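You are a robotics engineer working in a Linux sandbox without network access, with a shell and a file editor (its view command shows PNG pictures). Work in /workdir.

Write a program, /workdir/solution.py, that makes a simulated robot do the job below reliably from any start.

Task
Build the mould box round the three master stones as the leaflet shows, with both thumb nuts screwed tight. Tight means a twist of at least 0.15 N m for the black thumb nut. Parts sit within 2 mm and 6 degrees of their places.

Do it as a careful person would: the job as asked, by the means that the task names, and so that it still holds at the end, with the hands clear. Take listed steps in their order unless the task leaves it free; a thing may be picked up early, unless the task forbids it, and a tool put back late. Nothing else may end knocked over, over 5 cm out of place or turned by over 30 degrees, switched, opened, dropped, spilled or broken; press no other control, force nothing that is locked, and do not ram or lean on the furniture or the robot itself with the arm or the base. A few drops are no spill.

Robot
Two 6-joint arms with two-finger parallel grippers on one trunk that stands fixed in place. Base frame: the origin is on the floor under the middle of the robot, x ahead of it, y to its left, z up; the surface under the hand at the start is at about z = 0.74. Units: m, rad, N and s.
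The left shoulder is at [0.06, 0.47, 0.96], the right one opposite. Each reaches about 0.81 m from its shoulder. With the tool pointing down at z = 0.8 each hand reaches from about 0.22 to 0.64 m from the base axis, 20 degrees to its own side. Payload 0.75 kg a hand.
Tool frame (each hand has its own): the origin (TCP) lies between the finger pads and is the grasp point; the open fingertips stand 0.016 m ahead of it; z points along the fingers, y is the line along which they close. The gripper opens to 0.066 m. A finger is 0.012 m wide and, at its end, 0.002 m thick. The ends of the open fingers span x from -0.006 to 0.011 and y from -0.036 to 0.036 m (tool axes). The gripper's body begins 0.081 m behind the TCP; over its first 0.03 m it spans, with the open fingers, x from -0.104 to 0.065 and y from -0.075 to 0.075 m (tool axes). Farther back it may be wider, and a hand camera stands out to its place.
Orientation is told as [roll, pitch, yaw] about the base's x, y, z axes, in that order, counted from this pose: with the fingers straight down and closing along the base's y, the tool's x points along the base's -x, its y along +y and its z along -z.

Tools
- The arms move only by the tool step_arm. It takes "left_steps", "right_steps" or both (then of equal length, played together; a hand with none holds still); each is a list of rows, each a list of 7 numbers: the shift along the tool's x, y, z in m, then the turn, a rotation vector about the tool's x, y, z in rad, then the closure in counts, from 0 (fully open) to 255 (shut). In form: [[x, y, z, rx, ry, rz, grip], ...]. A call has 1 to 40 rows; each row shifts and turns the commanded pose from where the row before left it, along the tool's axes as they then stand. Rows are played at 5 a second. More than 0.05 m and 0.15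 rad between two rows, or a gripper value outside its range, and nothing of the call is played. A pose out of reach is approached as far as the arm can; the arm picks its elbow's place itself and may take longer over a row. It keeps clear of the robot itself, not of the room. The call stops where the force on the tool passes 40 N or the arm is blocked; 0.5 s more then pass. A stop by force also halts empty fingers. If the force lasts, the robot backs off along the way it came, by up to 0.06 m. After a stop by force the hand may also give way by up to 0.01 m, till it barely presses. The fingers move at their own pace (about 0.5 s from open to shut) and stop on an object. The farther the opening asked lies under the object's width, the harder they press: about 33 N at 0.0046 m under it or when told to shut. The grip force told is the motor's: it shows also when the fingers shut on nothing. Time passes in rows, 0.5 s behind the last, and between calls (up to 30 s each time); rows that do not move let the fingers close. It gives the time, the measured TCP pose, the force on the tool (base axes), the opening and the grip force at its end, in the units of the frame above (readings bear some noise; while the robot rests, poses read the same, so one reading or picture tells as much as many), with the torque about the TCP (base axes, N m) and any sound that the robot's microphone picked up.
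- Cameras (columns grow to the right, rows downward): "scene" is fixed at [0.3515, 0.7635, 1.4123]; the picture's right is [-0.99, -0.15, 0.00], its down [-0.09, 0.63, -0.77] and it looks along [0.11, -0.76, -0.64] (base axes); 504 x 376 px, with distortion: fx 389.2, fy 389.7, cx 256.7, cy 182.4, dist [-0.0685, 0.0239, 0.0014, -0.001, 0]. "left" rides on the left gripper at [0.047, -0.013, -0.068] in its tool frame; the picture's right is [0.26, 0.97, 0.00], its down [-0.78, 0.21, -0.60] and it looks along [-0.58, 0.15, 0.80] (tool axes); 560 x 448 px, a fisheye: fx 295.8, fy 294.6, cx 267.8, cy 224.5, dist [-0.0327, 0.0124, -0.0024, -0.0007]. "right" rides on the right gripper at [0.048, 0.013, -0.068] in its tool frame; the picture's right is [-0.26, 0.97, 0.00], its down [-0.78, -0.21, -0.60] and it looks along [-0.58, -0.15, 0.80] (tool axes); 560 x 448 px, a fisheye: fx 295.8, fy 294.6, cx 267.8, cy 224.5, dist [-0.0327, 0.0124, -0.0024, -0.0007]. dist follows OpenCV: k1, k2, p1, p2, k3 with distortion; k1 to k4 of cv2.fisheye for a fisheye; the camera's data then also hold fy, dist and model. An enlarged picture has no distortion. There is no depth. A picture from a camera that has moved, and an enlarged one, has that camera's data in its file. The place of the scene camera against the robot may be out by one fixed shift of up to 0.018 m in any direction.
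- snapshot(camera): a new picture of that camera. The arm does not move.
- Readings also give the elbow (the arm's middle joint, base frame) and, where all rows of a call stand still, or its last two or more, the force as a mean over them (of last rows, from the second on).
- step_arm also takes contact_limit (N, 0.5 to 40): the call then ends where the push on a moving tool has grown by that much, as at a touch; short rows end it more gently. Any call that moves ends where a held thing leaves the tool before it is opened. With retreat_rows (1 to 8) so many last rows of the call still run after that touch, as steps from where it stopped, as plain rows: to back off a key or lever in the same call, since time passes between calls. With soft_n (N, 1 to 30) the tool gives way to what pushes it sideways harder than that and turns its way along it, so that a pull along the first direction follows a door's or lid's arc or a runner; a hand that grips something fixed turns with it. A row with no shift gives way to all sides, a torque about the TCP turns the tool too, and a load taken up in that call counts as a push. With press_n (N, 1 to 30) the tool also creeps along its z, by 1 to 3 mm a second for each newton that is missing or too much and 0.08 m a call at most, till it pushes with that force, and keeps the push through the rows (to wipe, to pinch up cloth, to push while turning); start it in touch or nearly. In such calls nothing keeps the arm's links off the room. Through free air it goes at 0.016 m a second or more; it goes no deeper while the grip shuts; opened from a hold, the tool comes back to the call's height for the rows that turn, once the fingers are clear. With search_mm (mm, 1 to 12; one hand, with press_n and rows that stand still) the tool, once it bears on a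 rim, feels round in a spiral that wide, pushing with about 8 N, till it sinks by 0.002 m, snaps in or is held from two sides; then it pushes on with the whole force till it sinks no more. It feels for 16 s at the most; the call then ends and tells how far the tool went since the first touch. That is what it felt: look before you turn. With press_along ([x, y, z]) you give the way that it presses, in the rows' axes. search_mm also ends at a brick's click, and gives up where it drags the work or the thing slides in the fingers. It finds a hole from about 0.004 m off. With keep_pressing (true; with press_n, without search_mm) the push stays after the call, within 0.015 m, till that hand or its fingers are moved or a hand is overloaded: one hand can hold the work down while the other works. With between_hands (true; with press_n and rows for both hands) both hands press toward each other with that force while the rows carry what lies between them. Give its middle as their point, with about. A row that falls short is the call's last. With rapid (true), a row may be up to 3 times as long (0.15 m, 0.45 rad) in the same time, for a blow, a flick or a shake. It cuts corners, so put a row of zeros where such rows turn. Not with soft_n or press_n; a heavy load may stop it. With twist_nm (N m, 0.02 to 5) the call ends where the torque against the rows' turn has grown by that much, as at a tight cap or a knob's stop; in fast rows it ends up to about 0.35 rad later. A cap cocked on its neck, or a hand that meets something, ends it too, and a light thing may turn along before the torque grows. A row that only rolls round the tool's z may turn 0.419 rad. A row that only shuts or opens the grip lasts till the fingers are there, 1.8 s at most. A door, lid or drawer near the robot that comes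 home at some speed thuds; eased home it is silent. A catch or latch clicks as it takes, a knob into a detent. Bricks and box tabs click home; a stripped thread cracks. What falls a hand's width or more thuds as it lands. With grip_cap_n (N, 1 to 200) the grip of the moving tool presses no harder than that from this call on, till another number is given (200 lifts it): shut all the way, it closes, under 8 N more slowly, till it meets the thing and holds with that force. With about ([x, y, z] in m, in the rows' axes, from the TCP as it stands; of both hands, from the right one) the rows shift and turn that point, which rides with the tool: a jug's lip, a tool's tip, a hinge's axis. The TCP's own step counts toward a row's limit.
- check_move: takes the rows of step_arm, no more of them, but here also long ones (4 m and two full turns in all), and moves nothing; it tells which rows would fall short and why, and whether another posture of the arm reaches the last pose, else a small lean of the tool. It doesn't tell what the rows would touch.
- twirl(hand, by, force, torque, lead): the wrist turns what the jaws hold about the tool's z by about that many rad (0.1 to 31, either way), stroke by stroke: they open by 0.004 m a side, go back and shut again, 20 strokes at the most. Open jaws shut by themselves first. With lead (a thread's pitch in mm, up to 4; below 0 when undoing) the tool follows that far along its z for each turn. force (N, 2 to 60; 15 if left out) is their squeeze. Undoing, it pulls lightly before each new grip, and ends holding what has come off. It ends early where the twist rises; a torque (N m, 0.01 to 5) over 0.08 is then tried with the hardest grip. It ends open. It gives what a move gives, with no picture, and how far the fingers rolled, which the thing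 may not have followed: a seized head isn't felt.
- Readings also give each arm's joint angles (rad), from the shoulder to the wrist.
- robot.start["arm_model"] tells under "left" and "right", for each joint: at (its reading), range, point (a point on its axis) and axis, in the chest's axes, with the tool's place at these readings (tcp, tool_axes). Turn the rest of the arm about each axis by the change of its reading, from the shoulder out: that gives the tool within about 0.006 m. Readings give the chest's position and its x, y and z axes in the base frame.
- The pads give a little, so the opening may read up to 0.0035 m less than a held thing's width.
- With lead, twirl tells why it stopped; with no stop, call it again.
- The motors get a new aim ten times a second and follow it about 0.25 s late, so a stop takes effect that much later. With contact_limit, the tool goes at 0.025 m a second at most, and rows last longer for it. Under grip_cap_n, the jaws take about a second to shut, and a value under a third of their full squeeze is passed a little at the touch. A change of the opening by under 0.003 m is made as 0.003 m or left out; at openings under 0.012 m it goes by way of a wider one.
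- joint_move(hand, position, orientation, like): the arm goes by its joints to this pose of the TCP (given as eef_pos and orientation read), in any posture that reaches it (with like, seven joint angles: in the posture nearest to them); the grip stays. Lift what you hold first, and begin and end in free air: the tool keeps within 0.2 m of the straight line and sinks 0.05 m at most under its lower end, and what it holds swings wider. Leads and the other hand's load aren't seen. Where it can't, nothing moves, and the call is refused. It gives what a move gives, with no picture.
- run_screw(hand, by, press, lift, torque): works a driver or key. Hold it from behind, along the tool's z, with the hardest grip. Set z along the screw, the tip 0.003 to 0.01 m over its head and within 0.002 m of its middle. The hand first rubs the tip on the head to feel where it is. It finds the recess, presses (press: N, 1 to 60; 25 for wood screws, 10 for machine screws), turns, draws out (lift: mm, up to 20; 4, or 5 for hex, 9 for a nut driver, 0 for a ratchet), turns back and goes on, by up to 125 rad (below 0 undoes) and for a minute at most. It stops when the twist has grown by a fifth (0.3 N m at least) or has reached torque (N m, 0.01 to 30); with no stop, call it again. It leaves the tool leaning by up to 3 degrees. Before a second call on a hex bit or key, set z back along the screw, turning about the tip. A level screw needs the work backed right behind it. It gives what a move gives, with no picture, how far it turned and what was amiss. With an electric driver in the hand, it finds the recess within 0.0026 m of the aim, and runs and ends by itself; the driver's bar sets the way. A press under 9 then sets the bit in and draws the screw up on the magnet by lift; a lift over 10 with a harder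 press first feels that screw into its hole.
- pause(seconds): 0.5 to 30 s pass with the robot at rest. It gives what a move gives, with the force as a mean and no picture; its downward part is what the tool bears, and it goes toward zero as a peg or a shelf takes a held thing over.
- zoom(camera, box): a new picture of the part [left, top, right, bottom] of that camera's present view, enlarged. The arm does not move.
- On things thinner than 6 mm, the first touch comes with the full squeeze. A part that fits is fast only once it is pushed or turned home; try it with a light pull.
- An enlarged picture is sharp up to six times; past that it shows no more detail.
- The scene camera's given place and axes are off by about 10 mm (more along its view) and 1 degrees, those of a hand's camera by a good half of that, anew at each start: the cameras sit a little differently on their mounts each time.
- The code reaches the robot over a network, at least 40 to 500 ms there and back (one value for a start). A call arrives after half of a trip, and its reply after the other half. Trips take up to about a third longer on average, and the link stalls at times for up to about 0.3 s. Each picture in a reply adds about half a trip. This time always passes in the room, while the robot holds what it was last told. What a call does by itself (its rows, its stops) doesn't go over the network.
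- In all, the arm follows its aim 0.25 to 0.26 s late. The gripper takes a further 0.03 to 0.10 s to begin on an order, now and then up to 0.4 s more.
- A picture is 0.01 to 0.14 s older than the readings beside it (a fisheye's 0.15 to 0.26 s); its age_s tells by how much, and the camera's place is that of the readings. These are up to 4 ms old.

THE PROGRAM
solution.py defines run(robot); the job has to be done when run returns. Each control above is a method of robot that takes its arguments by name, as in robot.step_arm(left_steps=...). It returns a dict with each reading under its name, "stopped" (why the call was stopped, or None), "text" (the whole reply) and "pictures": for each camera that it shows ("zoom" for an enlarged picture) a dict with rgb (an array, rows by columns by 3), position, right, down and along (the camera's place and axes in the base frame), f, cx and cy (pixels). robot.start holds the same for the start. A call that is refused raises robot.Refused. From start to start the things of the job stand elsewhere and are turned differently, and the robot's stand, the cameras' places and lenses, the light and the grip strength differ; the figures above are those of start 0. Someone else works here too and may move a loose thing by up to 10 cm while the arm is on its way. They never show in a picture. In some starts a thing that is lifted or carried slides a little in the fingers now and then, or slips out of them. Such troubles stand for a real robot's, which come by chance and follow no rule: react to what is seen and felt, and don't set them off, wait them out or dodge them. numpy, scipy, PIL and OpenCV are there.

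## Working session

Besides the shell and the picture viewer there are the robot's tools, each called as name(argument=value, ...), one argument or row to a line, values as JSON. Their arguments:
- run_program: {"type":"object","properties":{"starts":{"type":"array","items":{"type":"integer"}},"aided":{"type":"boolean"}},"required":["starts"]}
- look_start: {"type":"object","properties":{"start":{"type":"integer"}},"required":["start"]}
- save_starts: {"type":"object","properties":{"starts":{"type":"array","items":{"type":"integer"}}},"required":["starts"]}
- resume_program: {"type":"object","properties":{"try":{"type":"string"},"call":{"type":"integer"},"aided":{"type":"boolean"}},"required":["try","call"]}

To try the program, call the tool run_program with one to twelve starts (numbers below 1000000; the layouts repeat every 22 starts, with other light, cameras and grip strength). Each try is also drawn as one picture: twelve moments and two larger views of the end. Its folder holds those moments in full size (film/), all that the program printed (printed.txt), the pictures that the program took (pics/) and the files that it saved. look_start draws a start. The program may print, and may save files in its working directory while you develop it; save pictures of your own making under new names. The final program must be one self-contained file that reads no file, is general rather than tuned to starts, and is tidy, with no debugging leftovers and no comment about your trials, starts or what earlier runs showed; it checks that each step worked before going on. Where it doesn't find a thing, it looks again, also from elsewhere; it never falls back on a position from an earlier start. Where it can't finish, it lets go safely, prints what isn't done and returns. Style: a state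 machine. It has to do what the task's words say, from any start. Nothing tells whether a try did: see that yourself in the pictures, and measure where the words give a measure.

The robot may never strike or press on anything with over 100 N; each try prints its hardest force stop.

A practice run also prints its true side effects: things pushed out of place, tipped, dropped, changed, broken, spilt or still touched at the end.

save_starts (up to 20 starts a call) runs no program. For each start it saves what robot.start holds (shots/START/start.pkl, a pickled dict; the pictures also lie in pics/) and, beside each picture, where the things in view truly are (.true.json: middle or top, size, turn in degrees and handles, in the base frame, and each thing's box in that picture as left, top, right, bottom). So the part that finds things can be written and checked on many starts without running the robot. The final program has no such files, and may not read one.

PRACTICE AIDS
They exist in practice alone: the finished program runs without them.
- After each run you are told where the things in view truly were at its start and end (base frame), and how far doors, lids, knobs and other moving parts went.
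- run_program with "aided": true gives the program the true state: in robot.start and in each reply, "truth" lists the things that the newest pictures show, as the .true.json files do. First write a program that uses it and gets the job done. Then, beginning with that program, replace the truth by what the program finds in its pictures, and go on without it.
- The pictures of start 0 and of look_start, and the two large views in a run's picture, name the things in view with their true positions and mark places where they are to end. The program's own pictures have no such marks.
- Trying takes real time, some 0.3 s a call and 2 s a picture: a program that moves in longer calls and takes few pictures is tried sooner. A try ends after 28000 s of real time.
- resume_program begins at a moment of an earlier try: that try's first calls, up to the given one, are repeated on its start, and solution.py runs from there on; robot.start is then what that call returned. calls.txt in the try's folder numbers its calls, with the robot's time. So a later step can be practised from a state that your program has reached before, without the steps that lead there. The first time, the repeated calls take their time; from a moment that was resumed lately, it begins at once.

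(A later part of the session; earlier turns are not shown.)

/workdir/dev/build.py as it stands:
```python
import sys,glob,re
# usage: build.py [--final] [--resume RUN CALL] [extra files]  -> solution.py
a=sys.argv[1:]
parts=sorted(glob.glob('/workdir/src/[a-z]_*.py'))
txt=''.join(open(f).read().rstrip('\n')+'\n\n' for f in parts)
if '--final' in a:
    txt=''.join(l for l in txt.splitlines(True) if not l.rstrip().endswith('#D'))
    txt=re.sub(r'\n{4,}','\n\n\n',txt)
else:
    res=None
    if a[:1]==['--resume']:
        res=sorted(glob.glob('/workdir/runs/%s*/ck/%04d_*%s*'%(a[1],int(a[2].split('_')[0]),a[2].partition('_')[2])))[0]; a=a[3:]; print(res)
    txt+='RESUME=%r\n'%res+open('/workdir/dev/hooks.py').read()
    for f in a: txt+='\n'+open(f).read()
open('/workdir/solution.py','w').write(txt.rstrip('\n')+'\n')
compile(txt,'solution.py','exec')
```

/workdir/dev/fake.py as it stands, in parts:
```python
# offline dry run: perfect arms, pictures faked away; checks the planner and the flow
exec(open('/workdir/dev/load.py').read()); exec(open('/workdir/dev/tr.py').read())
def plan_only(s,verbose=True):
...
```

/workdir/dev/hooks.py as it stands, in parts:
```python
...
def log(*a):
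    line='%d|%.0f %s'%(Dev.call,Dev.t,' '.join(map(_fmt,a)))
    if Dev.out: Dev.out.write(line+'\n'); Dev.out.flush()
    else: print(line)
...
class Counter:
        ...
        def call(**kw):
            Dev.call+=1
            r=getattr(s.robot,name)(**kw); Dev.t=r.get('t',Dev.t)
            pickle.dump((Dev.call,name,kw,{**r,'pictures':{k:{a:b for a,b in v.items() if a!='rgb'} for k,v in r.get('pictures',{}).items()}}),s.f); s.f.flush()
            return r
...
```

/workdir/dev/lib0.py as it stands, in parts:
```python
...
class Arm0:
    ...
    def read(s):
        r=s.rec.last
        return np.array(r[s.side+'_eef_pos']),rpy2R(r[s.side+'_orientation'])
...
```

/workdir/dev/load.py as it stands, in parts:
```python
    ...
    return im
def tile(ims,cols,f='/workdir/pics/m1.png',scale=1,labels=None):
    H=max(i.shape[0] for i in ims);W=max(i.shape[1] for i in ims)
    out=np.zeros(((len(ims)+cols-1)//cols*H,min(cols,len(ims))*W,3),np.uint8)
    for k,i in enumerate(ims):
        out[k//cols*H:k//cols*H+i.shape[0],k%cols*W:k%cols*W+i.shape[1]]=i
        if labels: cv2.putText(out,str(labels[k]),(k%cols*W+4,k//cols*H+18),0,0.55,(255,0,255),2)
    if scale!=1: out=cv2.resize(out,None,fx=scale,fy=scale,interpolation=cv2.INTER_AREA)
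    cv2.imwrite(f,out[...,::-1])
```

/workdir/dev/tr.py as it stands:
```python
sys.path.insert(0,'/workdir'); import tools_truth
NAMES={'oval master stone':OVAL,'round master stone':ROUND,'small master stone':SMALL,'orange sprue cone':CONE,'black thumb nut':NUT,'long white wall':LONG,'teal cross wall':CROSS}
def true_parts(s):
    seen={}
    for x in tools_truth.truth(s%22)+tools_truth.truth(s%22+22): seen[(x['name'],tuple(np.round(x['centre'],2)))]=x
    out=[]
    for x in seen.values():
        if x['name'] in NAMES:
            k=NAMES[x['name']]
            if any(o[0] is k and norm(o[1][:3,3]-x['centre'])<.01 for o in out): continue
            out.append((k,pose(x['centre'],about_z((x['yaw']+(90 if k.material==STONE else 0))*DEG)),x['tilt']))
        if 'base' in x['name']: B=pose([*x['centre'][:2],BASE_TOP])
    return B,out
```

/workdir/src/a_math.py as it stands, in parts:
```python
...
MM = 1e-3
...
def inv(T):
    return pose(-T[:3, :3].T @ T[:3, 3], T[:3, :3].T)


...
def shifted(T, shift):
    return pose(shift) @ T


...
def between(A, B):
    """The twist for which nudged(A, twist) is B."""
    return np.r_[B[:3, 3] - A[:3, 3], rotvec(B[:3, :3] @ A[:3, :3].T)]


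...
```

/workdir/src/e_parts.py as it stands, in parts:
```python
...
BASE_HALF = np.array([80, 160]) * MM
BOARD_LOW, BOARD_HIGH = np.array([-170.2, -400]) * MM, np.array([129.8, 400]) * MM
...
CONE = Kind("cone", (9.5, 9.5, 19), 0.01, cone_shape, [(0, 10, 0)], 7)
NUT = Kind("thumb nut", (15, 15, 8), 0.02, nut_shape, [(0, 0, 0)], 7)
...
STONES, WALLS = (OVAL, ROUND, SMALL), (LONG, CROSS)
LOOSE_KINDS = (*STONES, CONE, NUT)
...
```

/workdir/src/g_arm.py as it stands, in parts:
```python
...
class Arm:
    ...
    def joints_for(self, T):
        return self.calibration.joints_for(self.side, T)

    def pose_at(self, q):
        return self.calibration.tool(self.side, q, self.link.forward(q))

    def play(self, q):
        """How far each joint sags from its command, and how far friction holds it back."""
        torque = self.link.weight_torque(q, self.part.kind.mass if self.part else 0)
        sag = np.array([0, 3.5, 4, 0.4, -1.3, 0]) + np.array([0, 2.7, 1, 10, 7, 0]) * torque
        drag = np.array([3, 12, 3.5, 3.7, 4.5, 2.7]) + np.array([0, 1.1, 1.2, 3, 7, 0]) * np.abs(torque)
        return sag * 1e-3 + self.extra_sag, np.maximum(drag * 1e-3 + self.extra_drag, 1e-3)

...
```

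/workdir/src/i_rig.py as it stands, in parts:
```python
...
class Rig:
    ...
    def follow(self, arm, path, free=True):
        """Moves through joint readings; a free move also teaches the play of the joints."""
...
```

run_program(
  starts=[1],
)

```text
start 1: the program ran to its end; ended at 522 s after 239 calls; force stops 0; side effects: mould oval is still touched; picture: runs/015_start1/film.png
truly, at the start (base frame, m): oval master stone middle [0.327, -0.397, 0.757], turned 158.0 degrees; orange sprue cone middle [0.494, 0.307, 0.768], turned -130.0 degrees; round master stone middle [0.532, -0.4, 0.756], turned 63.0 degrees; orange sprue cone middle [0.543, 0.301, 0.768], turned 125.0 degrees; small master stone middle [0.354, -0.229, 0.758], turned 8.0 degrees; orange sprue cone middle [0.408, 0.285, 0.768], turned -178.0 degrees; long white wall middle [0.443, 0.214, 0.774], turned 0.0 degrees; long white wall middle [0.443, 0.259, 0.774], turned 0.0 degrees; teal cross wall middle [0.503, -0.196, 0.771], turned 0.0 degrees; teal cross wall middle [0.503, -0.243, 0.771], turned 0.0 degrees; teal cross wall middle [0.503, -0.29, 0.771], turned 0.0 degrees; teal cross wall middle [0.503, -0.337, 0.771], turned 0.0 degrees; black thumb nut middle [0.363, 0.364, 0.757], turned -143.0 degrees; black thumb nut middle [0.482, 0.379, 0.757], turned 104.0 degrees; mould box base middle [0.463, 0.009, 0.785], turned -90.0 degrees; casting work board middle [0.443, 0.009, 0.754], turned -90.0 degrees
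truly, at the end (base frame, m): oval master stone middle [0.474, 0.09, 0.771], turned 86.0 degrees; orange sprue cone middle [0.494, 0.307, 0.768], turned -130.0 degrees; round master stone middle [0.469, 0.007, 0.768], turned 174.0 degrees; orange sprue cone middle [0.543, 0.301, 0.768], turned 125.0 degrees; small master stone middle [0.467, -0.075, 0.768], turned 89.0 degrees; orange sprue cone middle [0.408, 0.285, 0.768], turned -178.0 degrees; long white wall middle [0.443, 0.214, 0.774], turned 0.0 degrees; long white wall middle [0.443, 0.259, 0.774], turned 0.0 degrees; teal cross wall middle [0.503, -0.196, 0.771], turned 0.0 degrees; teal cross wall middle [0.503, -0.243, 0.771], turned 0.0 degrees; teal cross wall middle [0.503, -0.29, 0.771], turned 0.0 degrees; teal cross wall middle [0.503, -0.337, 0.771], turned 0.0 degrees; black thumb nut middle [0.363, 0.364, 0.757], turned -143.0 degrees; black thumb nut middle [0.482, 0.379, 0.757], turned 104.0 degrees; mould box base middle [0.468, 0.007, 0.785], turned -91.0 degrees; casting work board middle [0.443, 0.009, 0.754], turned -90.0 degrees
calls 239 t 521.4 real 538 seated 2 setbacks 1
```

```bash
cd /workdir; cut -c1-170 runs/015*/log.txt | head -230
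```

```text
0|0 == find_base real 0
5|12 fingers left fit(n130 s0.76 [6.4 0.3 -8.3 -0.2 -0.0 -0.1])
5|12 base 0.66 [0.4 -0.0 0.0]
5|12 locate fit(n815 s0.68 [19.5 19.7 0.9 -3.9 1.9 -1.9]) [462.6 16.0 -34.8]
5|12 == survey real 7
7|15 fingers left fit(n128 s0.68 [0.3 0.2 -0.1 -0.1 0.0 -0.1])
7|15 locate fit(n811 s0.64 [0.8 2.1 -0.5 0.4 -0.3 -0.1]) [464.1 18.3 -4.3]
9|20 locate fit(n743 s0.64 [-1.1 -0.6 -0.8 0.0 0.2 -0.4]) [464.6 16.5 -3.8]
11|25 locate fit(n813 s0.69 [0.8 -0.4 0.5 -0.2 0.1 -0.1]) [465.9 16.5 1.1]
11|25 found thumb nut <365.1 372.3 757.1 tilt0/79 yaw0> 2.83
11|25 found cone <411.6 294.9 767.0 tilt0/-96 yaw0> 0.92
13|31 locate fit(n546 s0.57 [-3.8 -0.5 -1.0 0.0 0.1 -0.1]) [468.1 14.6 10.6]
13|31 found thumb nut <483.6 385.5 756.7 tilt0/-40 yaw-0> 3.34
13|31 found thumb nut <363.9 369.2 756.8 tilt0/75 yaw-0> 4.30
13|31 found cone <545.6 307.8 768.1 tilt0/161 yaw0> 4.57
13|31 found cone <496.8 313.3 768.4 tilt0/39 yaw0> 4.06
13|31 found cone <410.4 289.6 768.3 tilt0/-56 yaw-0> 3.51
15|36 locate fit(n235 s0.59 [-0.6 0.2 -0.4 0.1 0.1 0.1]) [468.0 14.5 12.4]
15|36 found thumb nut <483.1 385.5 756.7 tilt0/-1 yaw0> 3.68
15|36 found cone <545.4 307.7 768.0 tilt0/172 yaw0> 5.49
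15|36 found cone <496.4 313.3 768.5 tilt0/30 yaw0> 4.53
18|47 fingers right fit(n142 s0.71 [-2.3 -4.9 -0.1 -0.5 -0.3 0.5])
18|47 locate fit(n944 s0.61 [-3.5 -8.2 -3.2 -0.7 -0.9 2.7]) [463.6 9.7 3.3]
20|52 fingers right fit(n142 s0.70 [-0.0 -0.0 -0.1 -0.1 -0.2 0.0])
20|52 locate fit(n671 s0.54 [-0.2 0.9 0.4 0.1 0.1 0.2]) [464.3 10.1 4.8]
22|58 locate fit(n634 s0.64 [0.3 -0.7 0.3 -0.1 0.0 0.1]) [465.2 10.5 6.8]
22|58 found small stone <357.4 -229.0 757.3 tilt0/-84 yaw99> 5.39
24|63 locate fit(n524 s0.60 [-0.7 1.8 -0.8 0.2 0.1 -0.0]) [465.7 12.0 7.6]
24|63 found round stone <538.4 -398.7 755.3 tilt16/-87 yaw1> 3.80
24|63 found small stone <357.1 -227.2 757.1 tilt0/94 yaw98> 4.05
26|68 locate fit(n387 s0.54 [-0.4 0.1 0.5 -0.2 0.0 -0.0]) [465.3 11.9 6.7]
26|68 found round stone <538.2 -399.1 755.7 tilt16/-88 yaw-0> 4.23
26|68 == choose real 45
26|68 costs oval stone []
26|68 costs round stone [[4.4]]
26|68 costs small stone [[5.1]]
26|68 == approach real 46
26|68 leg right small stone <357.4 -229.0 757.3 tilt0/-84 yaw99> to small stone <8.8 0.0 12.3 tilt155/180 yaw180>
28|76 locate fit(n157 s0.63 [-0.2 0.7 0.1 -0.0 0.0 -0.0]) [465.1 11.8 6.2]
28|76 found small stone <356.8 -227.9 759.0 tilt0/2 yaw98> 6.80
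29|76 sight small stone [-0.2 0.3 -0.4 -0.2 0.1 0.1] 0.57
29|76 == grasp real 51
31|82 grasp [0.7 1.5 0.7 0.3 -0.2 0.2]
32|83 width 41.20
35|85 locate fit(n140 s0.65 [-0.1 0.1 0.2 0.0 -0.0 0.0]) [465.1 11.8 6.1]
35|85 gauge [1.1 0.1 0.6 -0.1 0.9 -0.3] 0.56
35|85 == carry real 59
36|93 == insert real 66
38|93 locate fit(n545 s0.68 [-0.2 -0.6 0.5 -0.2 0.0 -0.1]) [465.0 11.7 5.8]
38|93 gauge [0.0 -0.5 0.6 1.3 0.7 1.1] 0.62
38|93 INSERT 0 [3.7 24.3 25.9] [0.2 3.1 25.1 1.9 -0.7 -0.5]
39|96 settle [1.4 0.2 0.5]
40|98 settle [0.4 0.3 0.5]
42|98 locate fit(n487 s0.64 [-0.4 -0.1 0.2 0.0 -0.0 -0.0]) [464.8 11.6 5.3]
42|98 gauge [0.0 0.2 -1.0 -0.6 -2.0 -1.4] 0.70
42|98 INSERT 1 [1.6 7.5 10.0] [-0.7 0.6 8.7 -1.2 2.2 1.0]
43|101 settle [1.9 -3.8 -3.4]
44|102 settle [2.6 1.5 1.8]
45|104 settle [1.0 -0.8 -0.7]
46|106 settle [0.7 0.8 0.9]
47|108 push [0.8 -0.3 -0.3]
48|109 home [0.9 -0.5 -0.3]
50|109 locate fit(n505 s0.63 [0.1 -0.1 -0.1 0.0 0.0 -0.0]) [464.9 11.6 5.2]
50|109 gauge [-0.1 -0.2 0.8 0.3 1.1 1.4] 0.71
50|109 INSERT 2 [2.2 -1.7 -0.4] [0.6 1.3 -1.1 0.7 -1.2 -1.2]
51|112 settle [0.5 -1.1 -1.0]
52|114 home [1.8 -1.0 -0.7]
54|114 locate fit(n508 s0.62 [0.7 0.3 0.3 -0.0 -0.0 0.1]) [465.3 11.9 6.6]
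54|114 gauge [-0.1 0.0 -0.1 0.0 0.5 -0.3] 0.71
54|114 INSERT 3 [1.5 -1.0 -0.4] [0.2 1.4 -0.7 0.2 -0.5 -0.0]
54|114 == release real 104
58|120 locate fit(n574 s0.70 [0.1 0.3 -0.2 -0.1 0.0 0.0]) [465.4 11.9 6.9]
59|120 sight small stone [-0.6 0.1 -0.8 0.1 0.2 -0.1] 0.81
59|120 VERIFY small stone [0.6 -0.9 -0.7] 0.17
59|120 == choose real 111
59|120 costs oval stone []
59|120 costs round stone [[4.4]]
59|120 == approach real 111
59|120 leg right round stone <538.2 -399.1 755.7 tilt16/-88 yaw-59> to round stone <-1.1 0.0 15.4 tilt160/0 yaw180>
62|135 locate fit(n0 s0.00 [0.0 0.0 0.0 0.0 0.0 0.0] REJECTED) [465.4 11.9 6.9]
62|135 found round stone <535.4 -398.1 755.7 tilt16/-87 yaw-0> 5.90
63|135 sight round stone [0.2 -0.2 -0.1 0.2 -0.3 -1.1] 0.39
63|135 == grasp real 119
64|139 grasp [0.9 0.6 0.5 0.2 0.1 -0.1]
65|140 width 53.00
68|142 locate fit(n0 s0.00 [0.0 0.0 0.0 0.0 0.0 0.0] REJECTED) [465.4 11.9 6.9]
68|142 gauge [-0.3 -0.2 -0.5 -0.5 0.1 0.2] 0.52
68|142 == carry real 126
69|151 == insert real 132
71|151 locate fit(n509 s0.60 [-0.1 -0.3 1.0 -0.0 0.2 0.1]) [465.3 11.9 8.5]
71|151 gauge [-0.2 0.0 -0.2 -0.0 -0.7 -0.2] 0.58
71|151 INSERT 0 [0.7 23.4 23.9] [0.2 0.6 23.6 0.3 -0.4 0.2]
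72|154 settle [0.7 1.6 1.7]
73|156 settle [0.4 1.0 1.0]
75|156 locate fit(n517 s0.62 [0.2 0.3 0.3 -0.0 0.1 0.0]) [465.4 12.1 8.9]
75|156 gauge [0.5 0.2 -0.4 0.3 -0.1 0.2] 0.49
75|156 INSERT 1 [0.7 9.0 9.3] [-0.8 0.0 9.1 0.0 -0.3 -0.5]
76|158 settle [0.7 2.0 2.1]
77|160 settle [1.4 -4.0 -3.6]
78|162 settle [0.8 -2.9 -2.6]
79|163 settle [0.5 0.7 0.8]
80|165 push [0.4 0.2 0.4]
81|167 home [1.2 -0.5 -0.4]
83|167 locate fit(n514 s0.64 [0.3 0.6 -0.2 -0.0 -0.0 -0.0]) [465.6 12.4 8.8]
83|167 gauge [0.4 -0.0 -0.3 -0.4 0.2 -0.1] 0.68
83|167 INSERT 2 [0.7 0.0 0.4] [0.4 0.6 0.2 0.1 0.4 0.3]
83|167 == release real 154
87|173 locate fit(n616 s0.68 [0.5 -0.1 -0.1 -0.0 0.1 -0.0]) [465.8 12.4 8.3]
88|173 sight round stone [-0.1 0.5 0.6 -0.4 0.2 0.0] 0.75
88|173 VERIFY round stone [0.5 0.4 0.8] 0.43
88|173 == choose real 161
88|173 costs oval stone []
88|173 == search real 161
91|190 locate fit(n544 s0.79 [0.4 -0.5 0.7 -0.1 0.1 0.0]) [465.8 12.1 9.1]
91|190 found cone <430.8 331.6 756.4 tilt79/-121 yaw-121> 0.31
93|196 locate fit(n551 s0.73 [0.3 1.1 -0.4 -0.1 0.2 -0.1]) [465.5 12.5 9.5]
95|200 locate fit(n346 s0.72 [-0.5 -0.1 0.4 0.1 0.1 0.1]) [465.3 12.6 9.9]
97|208 locate fit(n331 s0.76 [1.3 -0.0 0.5 -0.1 0.0 -0.1]) [465.3 12.7 10.0]
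97|208 found thumb nut <361.3 367.0 756.9 tilt0/55 yaw0> 2.98
99|213 locate fit(n477 s0.65 [0.4 0.7 -0.4 0.0 0.1 -0.1]) [465.3 12.8 9.9]
99|213 found cone <494.4 311.8 768.0 tilt0/48 yaw0> 4.05
99|213 found cone <543.0 305.6 767.5 tilt0/-168 yaw-0> 5.40
99|213 found thumb nut <480.5 382.9 756.7 tilt0/65 yaw0> 1.60
101|218 locate fit(n108 s0.79 [-0.6 0.8 0.1 0.1 0.1 0.0]) [464.9 13.0 10.6]
101|218 found cone <492.7 311.3 767.7 tilt0/-61 yaw0> 4.39
101|218 found cone <542.0 305.7 767.6 tilt0/-177 yaw0> 2.67
101|218 found thumb nut <479.1 376.4 761.7 tilt90/142 yaw-64> 0.28
103|226 locate fit(n75 s0.66 [0.1 -0.4 1.0 -0.1 -0.1 -0.1]) [464.7 13.2 11.1]
103|226 found cone <497.5 310.5 767.6 tilt0/45 yaw-0> 4.01
103|226 found thumb nut <362.0 367.4 756.7 tilt0/-8 yaw-0> 4.04
103|226 found cone <408.7 287.9 768.0 tilt0/86 yaw0> 4.68
103|226 found thumb nut <482.4 383.3 756.1 tilt0/16 yaw-0> 2.56
105|232 locate fit(n210 s0.68 [0.2 0.5 -0.6 0.2 -0.0 0.0]) [464.6 13.5 11.2]
105|232 found thumb nut <479.5 382.9 756.4 tilt0/22 yaw0> 3.39
105|232 found cone <541.6 305.1 767.8 tilt0/-170 yaw-0> 5.15
105|232 found cone <492.7 310.9 768.4 tilt0/28 yaw-0> 4.47
105|232 found cone <406.5 287.4 768.4 tilt0/-112 yaw0> 3.83
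107|237 locate fit(n40 s0.69 [-0.3 0.5 -0.3 0.1 0.0 -0.0]) [464.5 13.6 11.6]
107|237 found cone <540.9 305.9 768.0 tilt0/-155 yaw-0> 4.70
109|245 locate fit(n0 s0.00 [0.0 0.0 0.0 0.0 0.0 0.0] REJECTED) [464.5 13.6 11.6]
109|245 found thumb nut <360.6 368.2 756.6 tilt0/-39 yaw-0> 4.17
109|245 found cone <406.3 289.7 768.4 tilt0/59 yaw-0> 4.26
111|250 locate fit(n0 s0.00 [0.0 0.0 0.0 0.0 0.0 0.0] REJECTED) [464.5 13.6 11.6]
111|250 found thumb nut <478.5 384.0 756.5 tilt0/-138 yaw-0> 3.58
111|250 found cone <540.1 306.8 767.6 tilt0/163 yaw0> 5.25
111|250 found cone <491.2 312.4 768.3 tilt0/16 yaw-0> 4.82
113|256 locate fit(n0 s0.00 [0.0 0.0 0.0 0.0 0.0 0.0] REJECTED) [464.5 13.6 11.6]
115|266 locate fit(n0 s0.00 [0.0 0.0 0.0 0.0 0.0 0.0] REJECTED) [464.5 13.6 11.6]
115|266 found thumb nut <478.3 383.7 757.0 tilt0/57 yaw-0> 0.39
117|272 locate fit(n0 s0.00 [0.0 0.0 0.0 0.0 0.0 0.0] REJECTED) [464.5 13.6 11.6]
119|276 locate fit(n0 s0.00 [0.0 0.0 0.0 0.0 0.0 0.0] REJECTED) [464.5 13.6 11.6]
122|290 locate fit(n561 s0.71 [0.6 0.8 -0.1 0.0 -0.0 -0.1]) [464.4 13.8 11.1]
124|294 locate fit(n485 s0.68 [-0.2 -0.1 -0.3 -0.1 0.1 -0.1]) [464.2 13.7 10.8]
126|300 locate fit(n330 s0.76 [0.1 -0.3 0.2 0.0 -0.1 0.1]) [464.3 13.7 10.9]
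128|308 locate fit(n424 s0.70 [0.3 1.6 0.1 0.0 -0.0 -0.1]) [464.1 13.7 10.4]
130|313 locate fit(n443 s0.62 [0.3 -0.1 0.3 0.0 0.1 0.0]) [464.1 13.7 10.5]
132|318 locate fit(n313 s0.66 [-0.2 -0.0 -0.1 -0.0 -0.1 -0.0]) [464.0 13.7 10.3]
134|325 locate fit(n397 s0.72 [0.1 0.5 0.3 0.1 -0.1 -0.0]) [464.0 13.6 10.2]
136|331 locate fit(n180 s0.71 [-0.0 0.0 0.0 0.0 0.0 0.0]) [464.0 13.6 10.2]
136|331 found oval stone <330.6 -394.3 757.4 tilt11/-93 yaw69> 3.85
136|331 == choose real 254
136|331 costs oval stone [[7.4]]
136|331 == approach real 255
136|331 leg right oval stone <330.6 -394.3 757.4 tilt11/-93 yaw69> to None <6.2 0.0 14.0 tilt168/180 yaw180>
138|339 locate fit(n191 s0.68 [0.1 0.2 0.4 0.1 0.0 0.0]) [464.0 13.7 10.2]
138|339 found oval stone <329.8 -395.2 758.0 tilt11/-86 yaw68> 6.29
139|339 sight oval stone [-0.1 0.5 -0.3 0.9 -0.8 -0.1] 0.45
139|339 == grasp real 261
140|343 grasp [0.3 1.2 -0.2 0.1 0.0 0.1]
141|344 width 52.40
144|347 locate fit(n200 s0.67 [0.2 0.1 0.2 0.0 0.0 -0.0]) [464.0 13.7 10.2]
144|347 gauge [0.4 0.0 0.4 -0.1 -0.9 -0.1] 0.62
144|347 == carry real 269
145|356 == lay_down real 276
147|356 locate fit(n222 s0.72 [-0.1 0.1 -0.0 -0.1 -0.1 0.0]) [464.0 13.7 10.3]
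147|356 gauge [0.0 0.3 -0.3 -0.8 0.4 -0.0] 0.61
151|363 == choose real 286
151|363 costs oval stone [[5.5]]
151|363 == approach real 286
151|363 leg left oval stone <336.5 -111.3 758.6 tilt0/49 yaw-30> to oval stone <-5.2 0.0 14.5 tilt142/0 yaw180>
154|379 locate fit(n440 s0.73 [0.0 -1.0 1.9 -0.3 0.1 0.0]) [463.9 13.6 10.6]
154|379 found oval stone <334.6 -111.4 759.4 tilt0/27 yaw151> 5.65
155|379 sight oval stone [0.2 0.1 0.1 -0.1 0.3 -0.2] 0.52
155|379 == grasp real 296
157|385 grasp [2.2 -0.1 0.2 -0.1 -0.1 0.1]
158|386 width 52.40
161|389 locate fit(n338 s0.72 [0.8 0.2 0.4 -0.1 0.1 0.1]) [463.9 13.6 10.5]
161|389 gauge [0.1 0.5 0.5 0.6 -0.2 0.9] 0.60
161|389 == carry real 306
162|394 == insert real 310
164|394 locate fit(n504 s0.62 [-1.5 -0.1 1.0 -0.1 0.4 -0.2]) [463.6 13.4 10.6]
164|394 gauge [0.5 0.0 0.2 -0.3 0.6 -0.2] 0.55
164|394 INSERT 0 [2.4 26.4 26.6] [1.9 -0.9 26.5 -0.3 -0.0 0.6]
165|397 settle [2.1 -0.8 -0.3]
166|399 settle [1.0 -1.0 -0.7]
167|401 settle [1.6 0.2 0.5]
168|402 settle [1.3 -1.2 -1.0]
170|402 locate fit(n490 s0.56 [-0.4 -0.0 0.3 -0.0 0.0 -0.1]) [463.4 13.3 9.6]
170|402 gauge [3.1 -1.6 -4.4 -0.7 -0.8 -2.2] 0.41
170|402 INSERT 1 [5.8 7.9 9.1] [-4.7 -0.3 8.5 -0.7 -0.7 2.5]
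171|405 settle [1.1 -0.7 -0.4]
172|407 settle [1.6 0.7 1.2]
173|409 settle [1.4 0.3 0.6]
174|410 settle [1.2 -0.9 -0.5]
175|412 push [1.1 4.2 4.6]
176|416 wiggle [1.9 4.0 4.7]
178|416 locate fit(n442 s0.60 [0.1 0.2 0.3 -0.1 0.1 -0.1]) [463.5 13.3 9.0]
178|416 gauge [3.0 -0.1 -4.8 0.7 0.9 -0.1] 0.41
178|416 INSERT 2 [3.6 6.3 7.2] [-3.4 -0.7 6.8 -0.9 0.3 0.0]
179|419 settle [1.4 -0.5 -0.4]
180|421 settle [1.7 -0.3 -0.2]
181|422 settle [0.9 -0.7 -0.6]
182|424 settle [1.6 -1.0 -0.5]
183|426 push [1.9 5.3 5.9]
184|430 wiggle [2.5 5.1 6.1]
186|430 locate fit(n361 s0.59 [1.6 -0.9 0.2 -0.1 0.1 -0.3]) [464.3 12.4 5.0]
186|430 gauge [0.9 -0.7 -3.8 -0.7 -4.6 2.1] 0.37
186|430 INSERT 3 [2.7 4.7 12.4] [-2.5 -1.2 8.5 1.3 -5.3 -1.1]
187|433 settle [2.0 1.9 2.5]
188|434 settle [2.2 1.6 2.0]
189|436 settle [2.4 1.6 2.0]
190|438 settle [2.2 1.6 1.9]
191|440 push [4.2 8.4 9.6]
192|444 wiggle [4.8 8.3 9.5]
194|444 locate fit(n390 s0.64 [1.2 0.2 -0.0 -0.0 0.1 -0.2]) [464.9 12.3 1.6]
194|444 gauge [-6.6 2.2 11.6 0.9 -3.4 -0.2] 0.51
194|444 INSERT 4 [14.9 0.8 6.9] [14.0 -1.2 3.8 -1.5 -4.2 -0.1]
195|447 settle [1.7 -3.9 -3.4]
196|449 settle [0.9 -1.2 -0.9]
197|450 settle [0.8 -0.8 -0.6]
```

View /workdir/runs/015_start1/film.png

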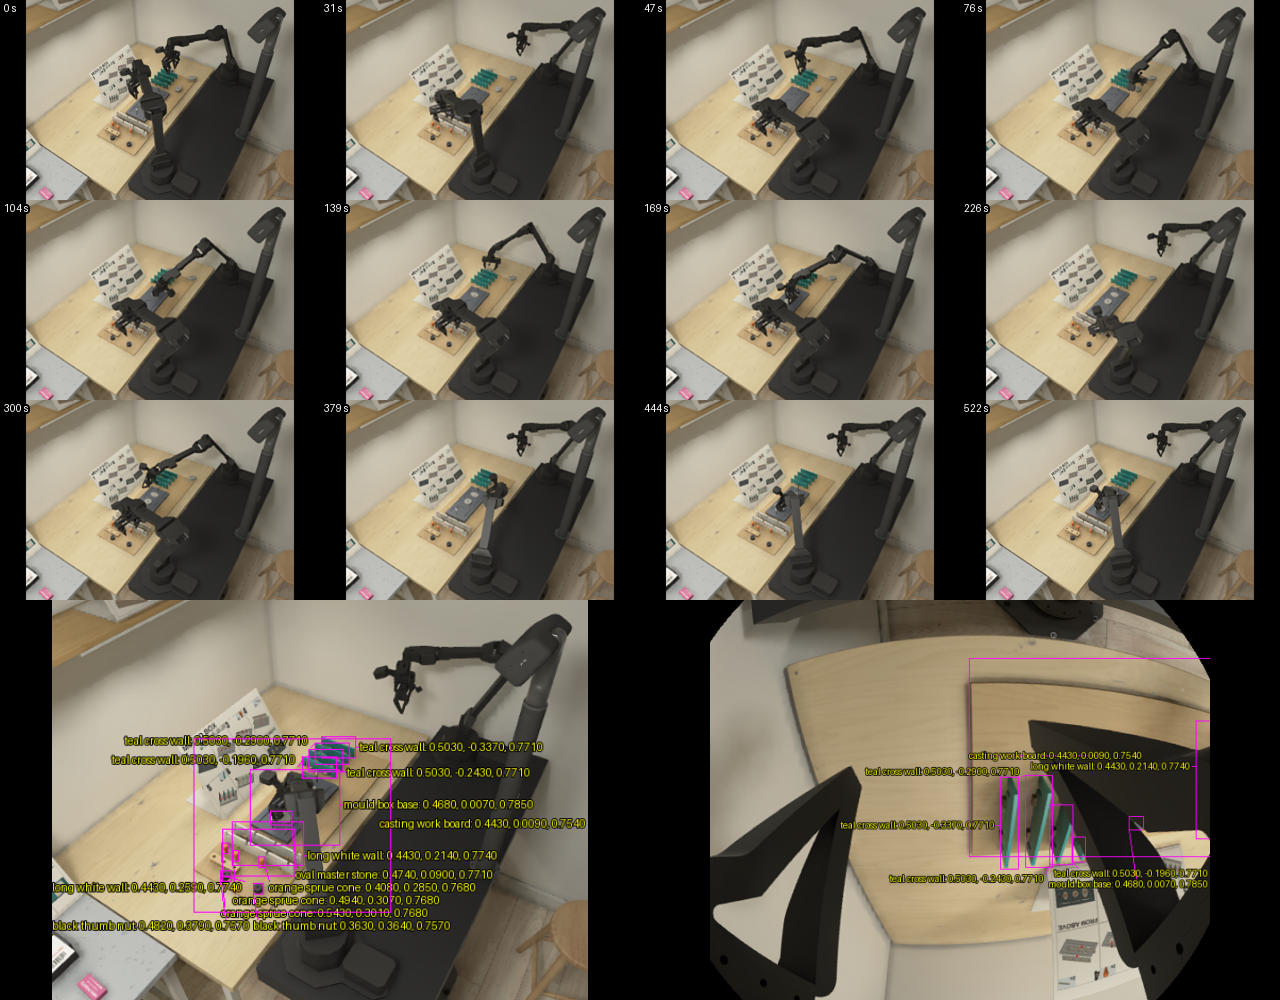

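```bash
cd /workdir; cat > dev/ov.py <<'EOF'
import sys,glob,cv2,numpy as np
# ov.py RUN call[:idx]... -> pics/m1.png
run=glob.glob('/workdir/runs/%s*'%sys.argv[1])[0]; fs=[]
for a in sys.argv[2:]:
    c,_,i=a.partition(':'); l=sorted(glob.glob(run+'/ov/%04d_*.jpg'%int(c)))
    if i=='r': l=glob.glob(run+'/pics/%03d_*.png'%int(c))
    elif i: l=[l[int(k)] for k in i.split(',')]
    fs+=l
ims=[cv2.imread(f) for f in fs]; cols=min(3,len(ims)); H=max(i.shape[0] for i in ims); W=560
out=np.zeros(((len(ims)+cols-1)//cols*H,cols*W,3),np.uint8)
for k,i in enumerate(ims):
    out[k//cols*H:k//cols*H+i.shape[0],k%cols*W:k%cols*W+i.shape[1]]=i
    cv2.putText(out,fs[k].split('/')[-1],(k%cols*W+4,k//cols*H+18),0,0.55,(255,0,255),2)
cv2.imwrite('/workdir/pics/m1.png',out)
EOF
python dev/ov.py 015 164 170
```

```text
(no output)
```

View /workdir/pics/m1.png

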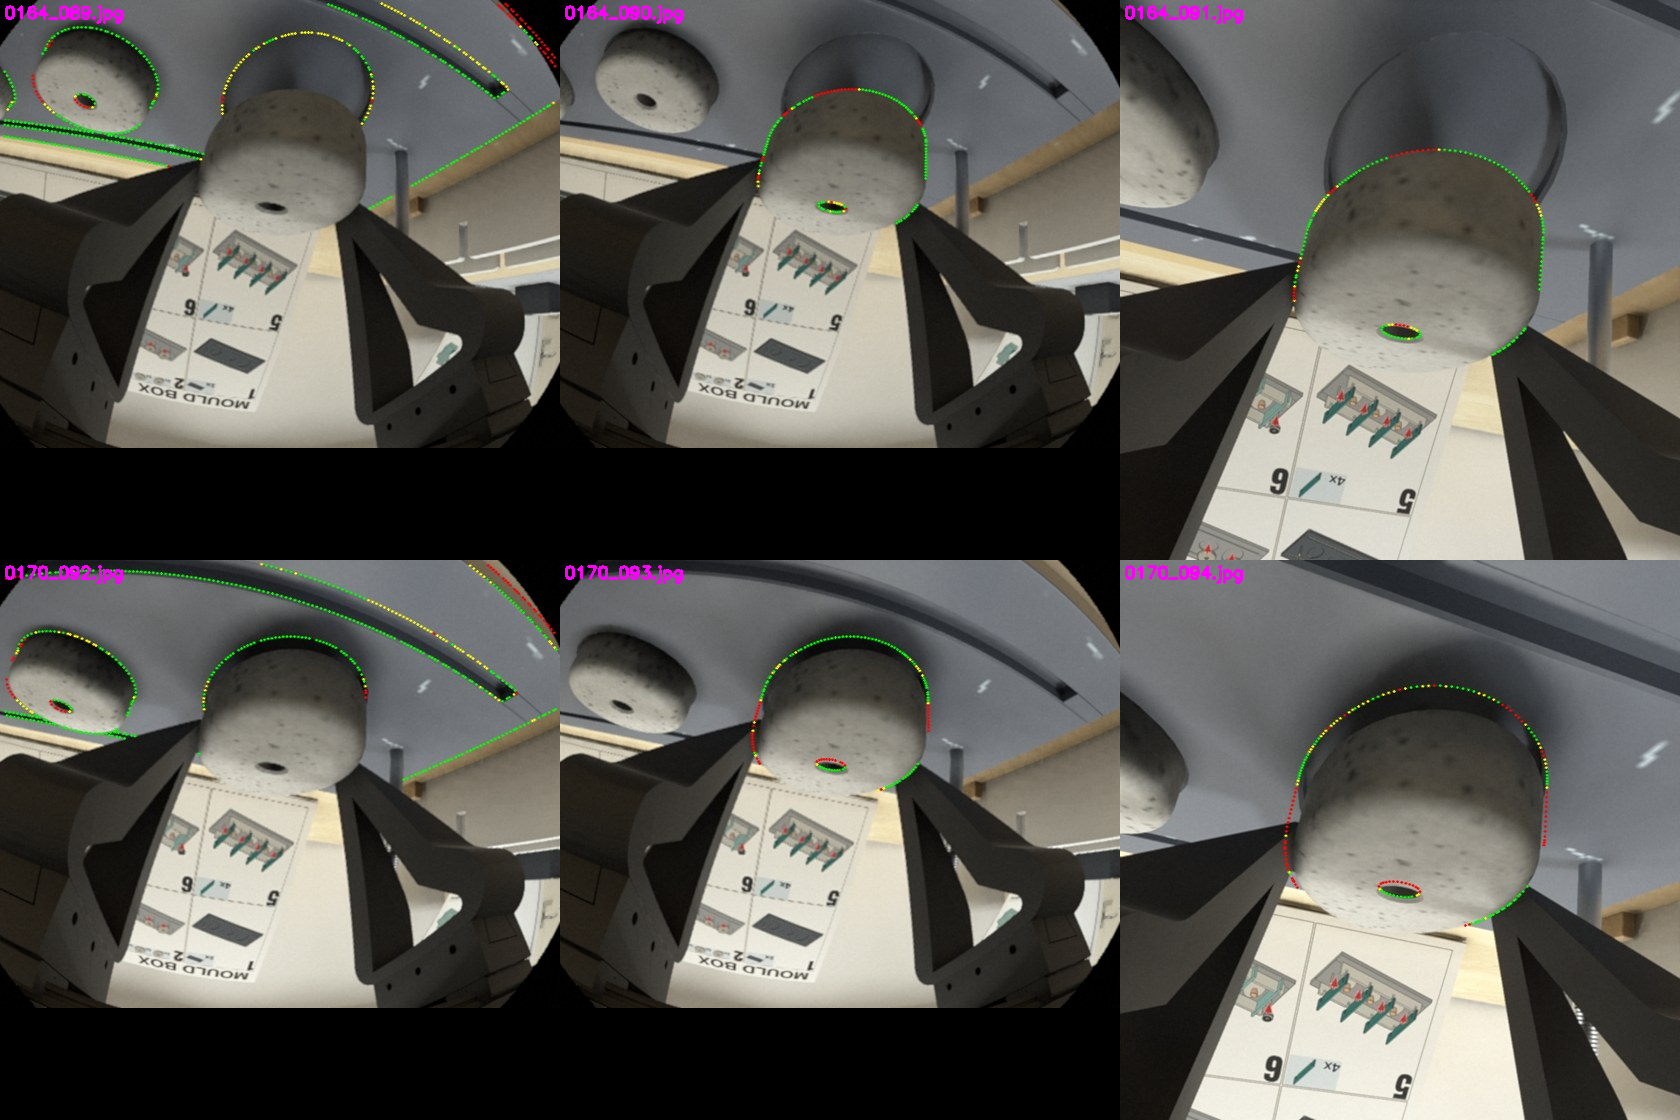

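```bash
cd /workdir; cat > dev/e2.py <<'EOF'
def experiment(job,state):
    rig=job.rig; arm=job.leg.arm; rng=np.random.default_rng(1); q0=arm.q.copy(); q0[1]-=0.01
    rig.follow(arm,q0[None]); 
    for i in range(10):
        g=arm.joints_for(shifted(arm.pose_at(q0),np.r_[rng.uniform(-2,2,2)*MM,0]))
        for k in range(3):
            g[1]=arm.q[1]; d=g-arm.q
            rig.follow(arm,g[None]); log('A',i,k,'due',d*1e3,'miss',(arm.q-g)*1e3,between(arm.pose_at(np.r_[g[0],arm.q[1],g[2:]]),arm.tool)[:3]*1e3)
        if i%2:
          for s in (1,-1):
            g=arm.q.copy(); g[1]+=s*0.02
            rig.follow(arm,g[None]); log('B',s,'miss',(arm.q-g)*1e3,between(arm.pose_at(np.r_[g[0],arm.q[1],g[2:]]),arm.tool)[:3]*1e3)
    log(arm.extra_sag*1e3,arm.extra_drag*1e3,*[x*1e3 for x in arm.play(arm.q)])
EOF
python dev/build.py --resume 015 36 dev/e2.py
```

```text
/workdir/runs/015_start1/ck/0036_insert.pkl
```

resume_program(
  try="015_start1",
  call=36,
)

```text
start 1: the program ran to its end; ended at 162 s after 41 calls; force stops 0; side effects: mould small is still touched; picture: runs/016_start1/film.png
truly, at the start (base frame, m): oval master stone middle [0.327, -0.397, 0.757], turned 158.0 degrees; orange sprue cone middle [0.494, 0.307, 0.768], turned -130.0 degrees; round master stone middle [0.532, -0.4, 0.756], turned 63.0 degrees; orange sprue cone middle [0.543, 0.301, 0.768], turned 125.0 degrees; small master stone middle [0.354, -0.229, 0.758], turned 8.0 degrees; orange sprue cone middle [0.408, 0.285, 0.768], turned -178.0 degrees; long white wall middle [0.443, 0.214, 0.774], turned 0.0 degrees; long white wall middle [0.443, 0.259, 0.774], turned 0.0 degrees; teal cross wall middle [0.503, -0.196, 0.771], turned 0.0 degrees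; teal cross wall middle [0.503, -0.243, 0.771], turned 0.0 degrees; teal cross wall middle [0.503, -0.29, 0.771], turned 0.0 degrees; teal cross wall middle [0.503, -0.337, 0.771], turned 0.0 degrees; black thumb nut middle [0.363, 0.364, 0.757], turned -143.0 degrees; black thumb nut middle [0.482, 0.379, 0.757], turned 104.0 degrees; mould box base middle [0.463, 0.009, 0.785], turned -90.0 degrees; casting work board middle [0.443, 0.009, 0.754], turned -90.0 degrees
truly, at the end (base frame, m): oval master stone middle [0.327, -0.397, 0.757], turned 158.0 degrees; orange sprue cone middle [0.494, 0.307, 0.768], turned -130.0 degrees; orange sprue cone middle [0.543, 0.301, 0.768], turned 125.0 degrees; small master stone middle [0.46, -0.071, 0.79], turned 90.0 degrees; orange sprue cone middle [0.408, 0.285, 0.768], turned -178.0 degrees; long white wall middle [0.443, 0.214, 0.774], turned 0.0 degrees; long white wall middle [0.443, 0.259, 0.774], turned 0.0 degrees; teal cross wall middle [0.503, -0.196, 0.771], turned 0.0 degrees; teal cross wall middle [0.503, -0.243, 0.771], turned 0.0 degrees; teal cross wall middle [0.503, -0.29, 0.771], turned 0.0 degrees; teal cross wall middle [0.503, -0.337, 0.771], turned 0.0 degrees; black thumb nut middle [0.363, 0.364, 0.757], turned -143.0 degrees; black thumb nut middle [0.482, 0.379, 0.757], turned 104.0 degrees; mould box base middle [0.463, 0.009, 0.785], turned -90.0 degrees; casting work board middle [0.443, 0.009, 0.754], turned -90.0 degrees; mould box leaflet middle [0.746, -0.025, 0.873], turned -90.0 degrees
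calls 77 t 161.4 real 112 seated 0 setbacks 0
```

```bash
cd /workdir; ls runs | tail -2; cat runs/016*/log.txt
```

```text
015_start1
016_start1
38|97 A 0 0 due [1.9 0.0 -5.1 1.2 -1.5 -1.4] miss [-0.5 -1.1 -10.0 5.2 0.0 -8.5] [1.6 2.7 2.9]
39|98 A 0 1 due [0.5 0.0 10.0 -5.2 -0.0 8.5] miss [0.2 -0.3 3.6 -2.8 1.3 2.7] [-0.6 -1.3 -1.0]
40|100 A 0 2 due [-0.2 0.0 -3.6 2.8 -1.3 -2.7] miss [0.6 0.4 1.2 -2.5 -0.5 5.8] [-0.1 -0.1 -0.2]
41|102 A 1 0 due [1.7 0.0 4.3 0.9 -1.0 -1.7] miss [0.8 -0.9 0.1 5.5 2.0 -2.8] [-1.2 0.2 -0.4]
42|103 A 1 1 due [-0.8 0.0 -0.1 -5.5 -2.0 2.8] miss [0.1 0.2 -0.3 -2.9 -1.0 2.3] [0.4 0.1 0.3]
43|105 A 1 2 due [-0.1 0.0 0.3 2.9 1.0 -2.3] miss [-0.0 0.1 -0.4 -0.9 0.5 2.5] [0.2 -0.0 0.2]
44|107 B 1 miss [-0.6 6.5 0.1 -0.9 7.1 1.7] [-0.2 -1.6 -0.2]
45|108 B -1 miss [0.8 2.8 -2.4 -2.6 4.2 2.9] [0.2 0.0 0.8]
46|110 A 2 0 due [-3.8 0.0 10.3 3.7 -16.5 -8.9] miss [-0.2 -1.0 -0.9 1.4 2.1 1.6] [-0.0 -0.2 0.1]
47|112 A 2 1 due [0.2 0.0 0.9 -1.4 -2.1 -1.6] miss [-0.8 0.1 2.9 -1.6 0.5 0.8] [-0.1 -1.3 -0.8]
48|113 A 2 2 due [0.8 0.0 -2.9 1.6 -0.5 -0.8] miss [-0.2 -0.4 -5.0 -0.7 -1.9 -2.7] [1.3 1.6 1.7]
49|115 A 3 0 due [-3.1 0.0 -2.4 3.0 3.9 -3.0] miss [1.1 -0.1 -4.9 0.5 9.1 1.7] [-0.1 0.1 1.2]
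50|117 A 3 1 due [-1.1 0.0 4.9 -0.5 -9.1 -1.7] miss [1.0 -0.2 0.5 -0.9 3.3 1.6] [-0.6 -0.4 -0.2]
51|118 A 3 2 due [-1.0 0.0 -0.5 0.9 -3.3 -1.6] miss [-0.3 -0.1 -1.1 -0.7 0.7 -0.2] [0.4 0.0 0.4]
52|120 B 1 miss [0.4 -2.8 0.8 -0.8 1.0 -0.0] [-0.3 -0.3 -0.2]
53|122 B -1 miss [-0.7 5.3 -1.0 -1.9 -0.4 2.3] [0.8 -0.0 0.4]
54|123 A 4 0 due [0.4 0.0 12.7 1.1 -6.3 1.1] miss [1.5 -0.8 -5.1 -2.6 5.0 2.0] [0.4 0.9 1.6]
55|125 A 4 1 due [-1.5 0.0 5.1 2.6 -5.0 -2.0] miss [0.2 -0.6 -2.1 -0.9 -1.3 0.4] [0.6 0.8 0.7]
56|127 A 4 2 due [-0.2 0.0 2.1 0.9 1.3 -0.4] miss [0.3 1.4 -0.8 3.4 1.8 -3.6] [-0.5 0.2 0.0]
57|128 A 5 0 due [0.9 0.0 -11.9 -1.2 4.2 1.2] miss [1.0 -1.3 1.4 -3.5 0.4 2.0] [-0.3 -0.2 -0.2]
58|130 A 5 1 due [-1.0 0.0 -1.4 3.5 -0.4 -2.0] miss [-0.9 0.2 -0.6 -0.2 -1.7 1.1] [0.6 0.1 0.3]
59|132 A 5 2 due [0.9 0.0 0.6 0.2 1.7 -1.1] miss [-0.4 1.0 -0.6 0.3 4.8 -5.0] [-0.1 -0.9 0.0]
60|133 B 1 miss [-0.1 0.4 2.6 1.8 -3.8 0.0] [-0.5 0.1 -0.8]
61|135 B -1 miss [-0.3 2.4 -2.4 3.9 -0.1 -1.6] [0.1 0.8 0.5]
62|137 A 6 0 due [4.7 0.0 1.9 -7.3 -0.1 11.1] miss [-1.4 0.2 -0.8 3.6 1.5 -5.2] [0.2 -0.4 -0.0]
63|138 A 6 1 due [1.4 0.0 0.8 -3.6 -1.5 5.2] miss [-0.8 -0.2 -0.5 0.8 1.2 -1.8] [0.2 -0.3 0.1]
64|140 A 6 2 due [0.8 0.0 0.5 -0.8 -1.2 1.8] miss [0.8 -0.6 0.6 -3.4 -4.8 2.0] [0.3 0.9 0.2]
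65|142 A 7 0 due [-2.3 0.0 6.2 2.4 1.3 -1.6] miss [0.3 -0.4 0.4 -1.7 -0.0 5.8] [0.0 -0.1 -0.0]
66|143 A 7 1 due [-0.3 0.0 -0.4 1.7 0.0 -5.8] miss [0.8 -0.7 0.9 -4.0 -0.8 6.9] [0.0 0.0 -0.0]
67|145 A 7 2 due [-0.8 0.0 -0.9 4.0 0.8 -6.9] miss [0.5 0.1 -4.1 -2.0 3.4 3.6] [0.6 0.5 1.3]
68|147 B 1 miss [0.5 0.6 2.5 2.5 -2.6 -2.7] [-0.8 0.1 -0.8]
69|148 B -1 miss [-0.4 -4.1 1.2 -0.2 -3.8 -4.2] [0.2 0.2 -0.2]
70|150 A 8 0 due [0.2 0.0 3.8 -1.2 1.9 5.2] miss [-0.0 0.0 8.3 0.7 -1.1 -1.0] [-1.7 -2.0 -2.5]
71|152 A 8 1 due [0.0 0.0 -8.3 -0.7 1.1 1.0] miss [-0.0 -1.2 1.6 -6.5 -0.9 6.3] [0.5 -0.6 -0.1]
72|153 A 8 2 due [0.0 0.0 -1.6 6.5 0.9 -6.3] miss [-0.1 -0.5 1.4 2.7 -2.6 -6.9] [-0.4 0.2 -0.5]
73|155 A 9 0 due [-1.0 0.0 0.2 -2.8 1.5 6.1] miss [-2.6 -0.4 0.4 4.5 0.5 -4.2] [0.4 -1.0 -0.4]
74|156 A 9 1 due [2.6 0.0 -0.4 -4.5 -0.5 4.2] miss [1.6 1.9 -3.6 -4.8 1.9 10.1] [0.5 1.0 1.3]
75|158 A 9 2 due [-1.6 0.0 3.6 4.8 -1.9 -10.1] miss [2.0 -0.6 2.4 -2.3 -5.9 3.1] [-0.6 1.1 -0.4]
76|160 B 1 miss [-1.0 -0.8 1.0 4.0 -0.5 -5.9] [-0.3 -0.3 -0.5]
77|161 B -1 miss [0.9 3.1 -2.4 1.5 2.3 1.3] [-0.2 0.6 0.6]
77|161 [0.0 2.5 -4.5 -3.6 1.6 1.8] [-0.2 0.7 -1.1 -2.0 -2.7 -0.2] [0.0 30.7 3.3 -0.7 1.3 1.8] [2.8 22.8 6.9 2.4 2.8 2.5]
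```

```bash
cd /workdir; cat > dev/lay2.py <<'EOF'
exec(open('/workdir/dev/load.py').read()); exec(open('/workdir/dev/tr.py').read())
im=np.full((520,1300,3),255,np.uint8)
P=lambda p:(int(650-p[1]*1000),int(260-p[0]*1000))
cv2.rectangle(im,P(BOARD_LOW),P(BOARD_HIGH),(150,150,150));cv2.rectangle(im,P(-BASE_HALF),P(BASE_HALF),(0,0,0))
for s in range(20):
    B,parts=true_parts(s)
    print(s,[sum(k is kk for k,_,_ in parts) for kk in LOOSE_KINDS],end=';')
    for k,T,tilt in parts:
        if k in WALLS: continue
        p=(inv(B)@T)[:3,3]; cv2.circle(im,P(p),5,{CONE:(255,120,0),NUT:(0,0,0)}.get(k,(0,0,255)),-1); cv2.putText(im,str(s),P(p+[0,-.006,0]),0,.35,(0,100,0))
tile([im],1)
EOF
python dev/lay2.py
```

```text
0 [1, 1, 1, 3, 2];1 [1, 1, 1, 3, 2];2 [1, 1, 1, 3, 2];3 [1, 1, 1, 3, 2];4 [1, 1, 1, 3, 2];5 [1, 1, 1, 3, 2];6 [1, 1, 1, 3, 2];7 [1, 1, 1, 3, 2];8 [1, 1, 1, 3, 2];9 [1, 1, 1, 3, 2];10 [1, 1, 1, 3, 2];11 [1, 1, 1, 3, 2];12 [1, 1, 1, 3, 2];13 [1, 1, 1, 3, 2];14 [1, 1, 1, 3, 2];15 [1, 1, 1, 3, 2];16 [1, 1, 1, 3, 2];17 [1, 1, 1, 3, 2];18 [1, 1, 1, 3, 2];19 [1, 1, 1, 3, 2];
```

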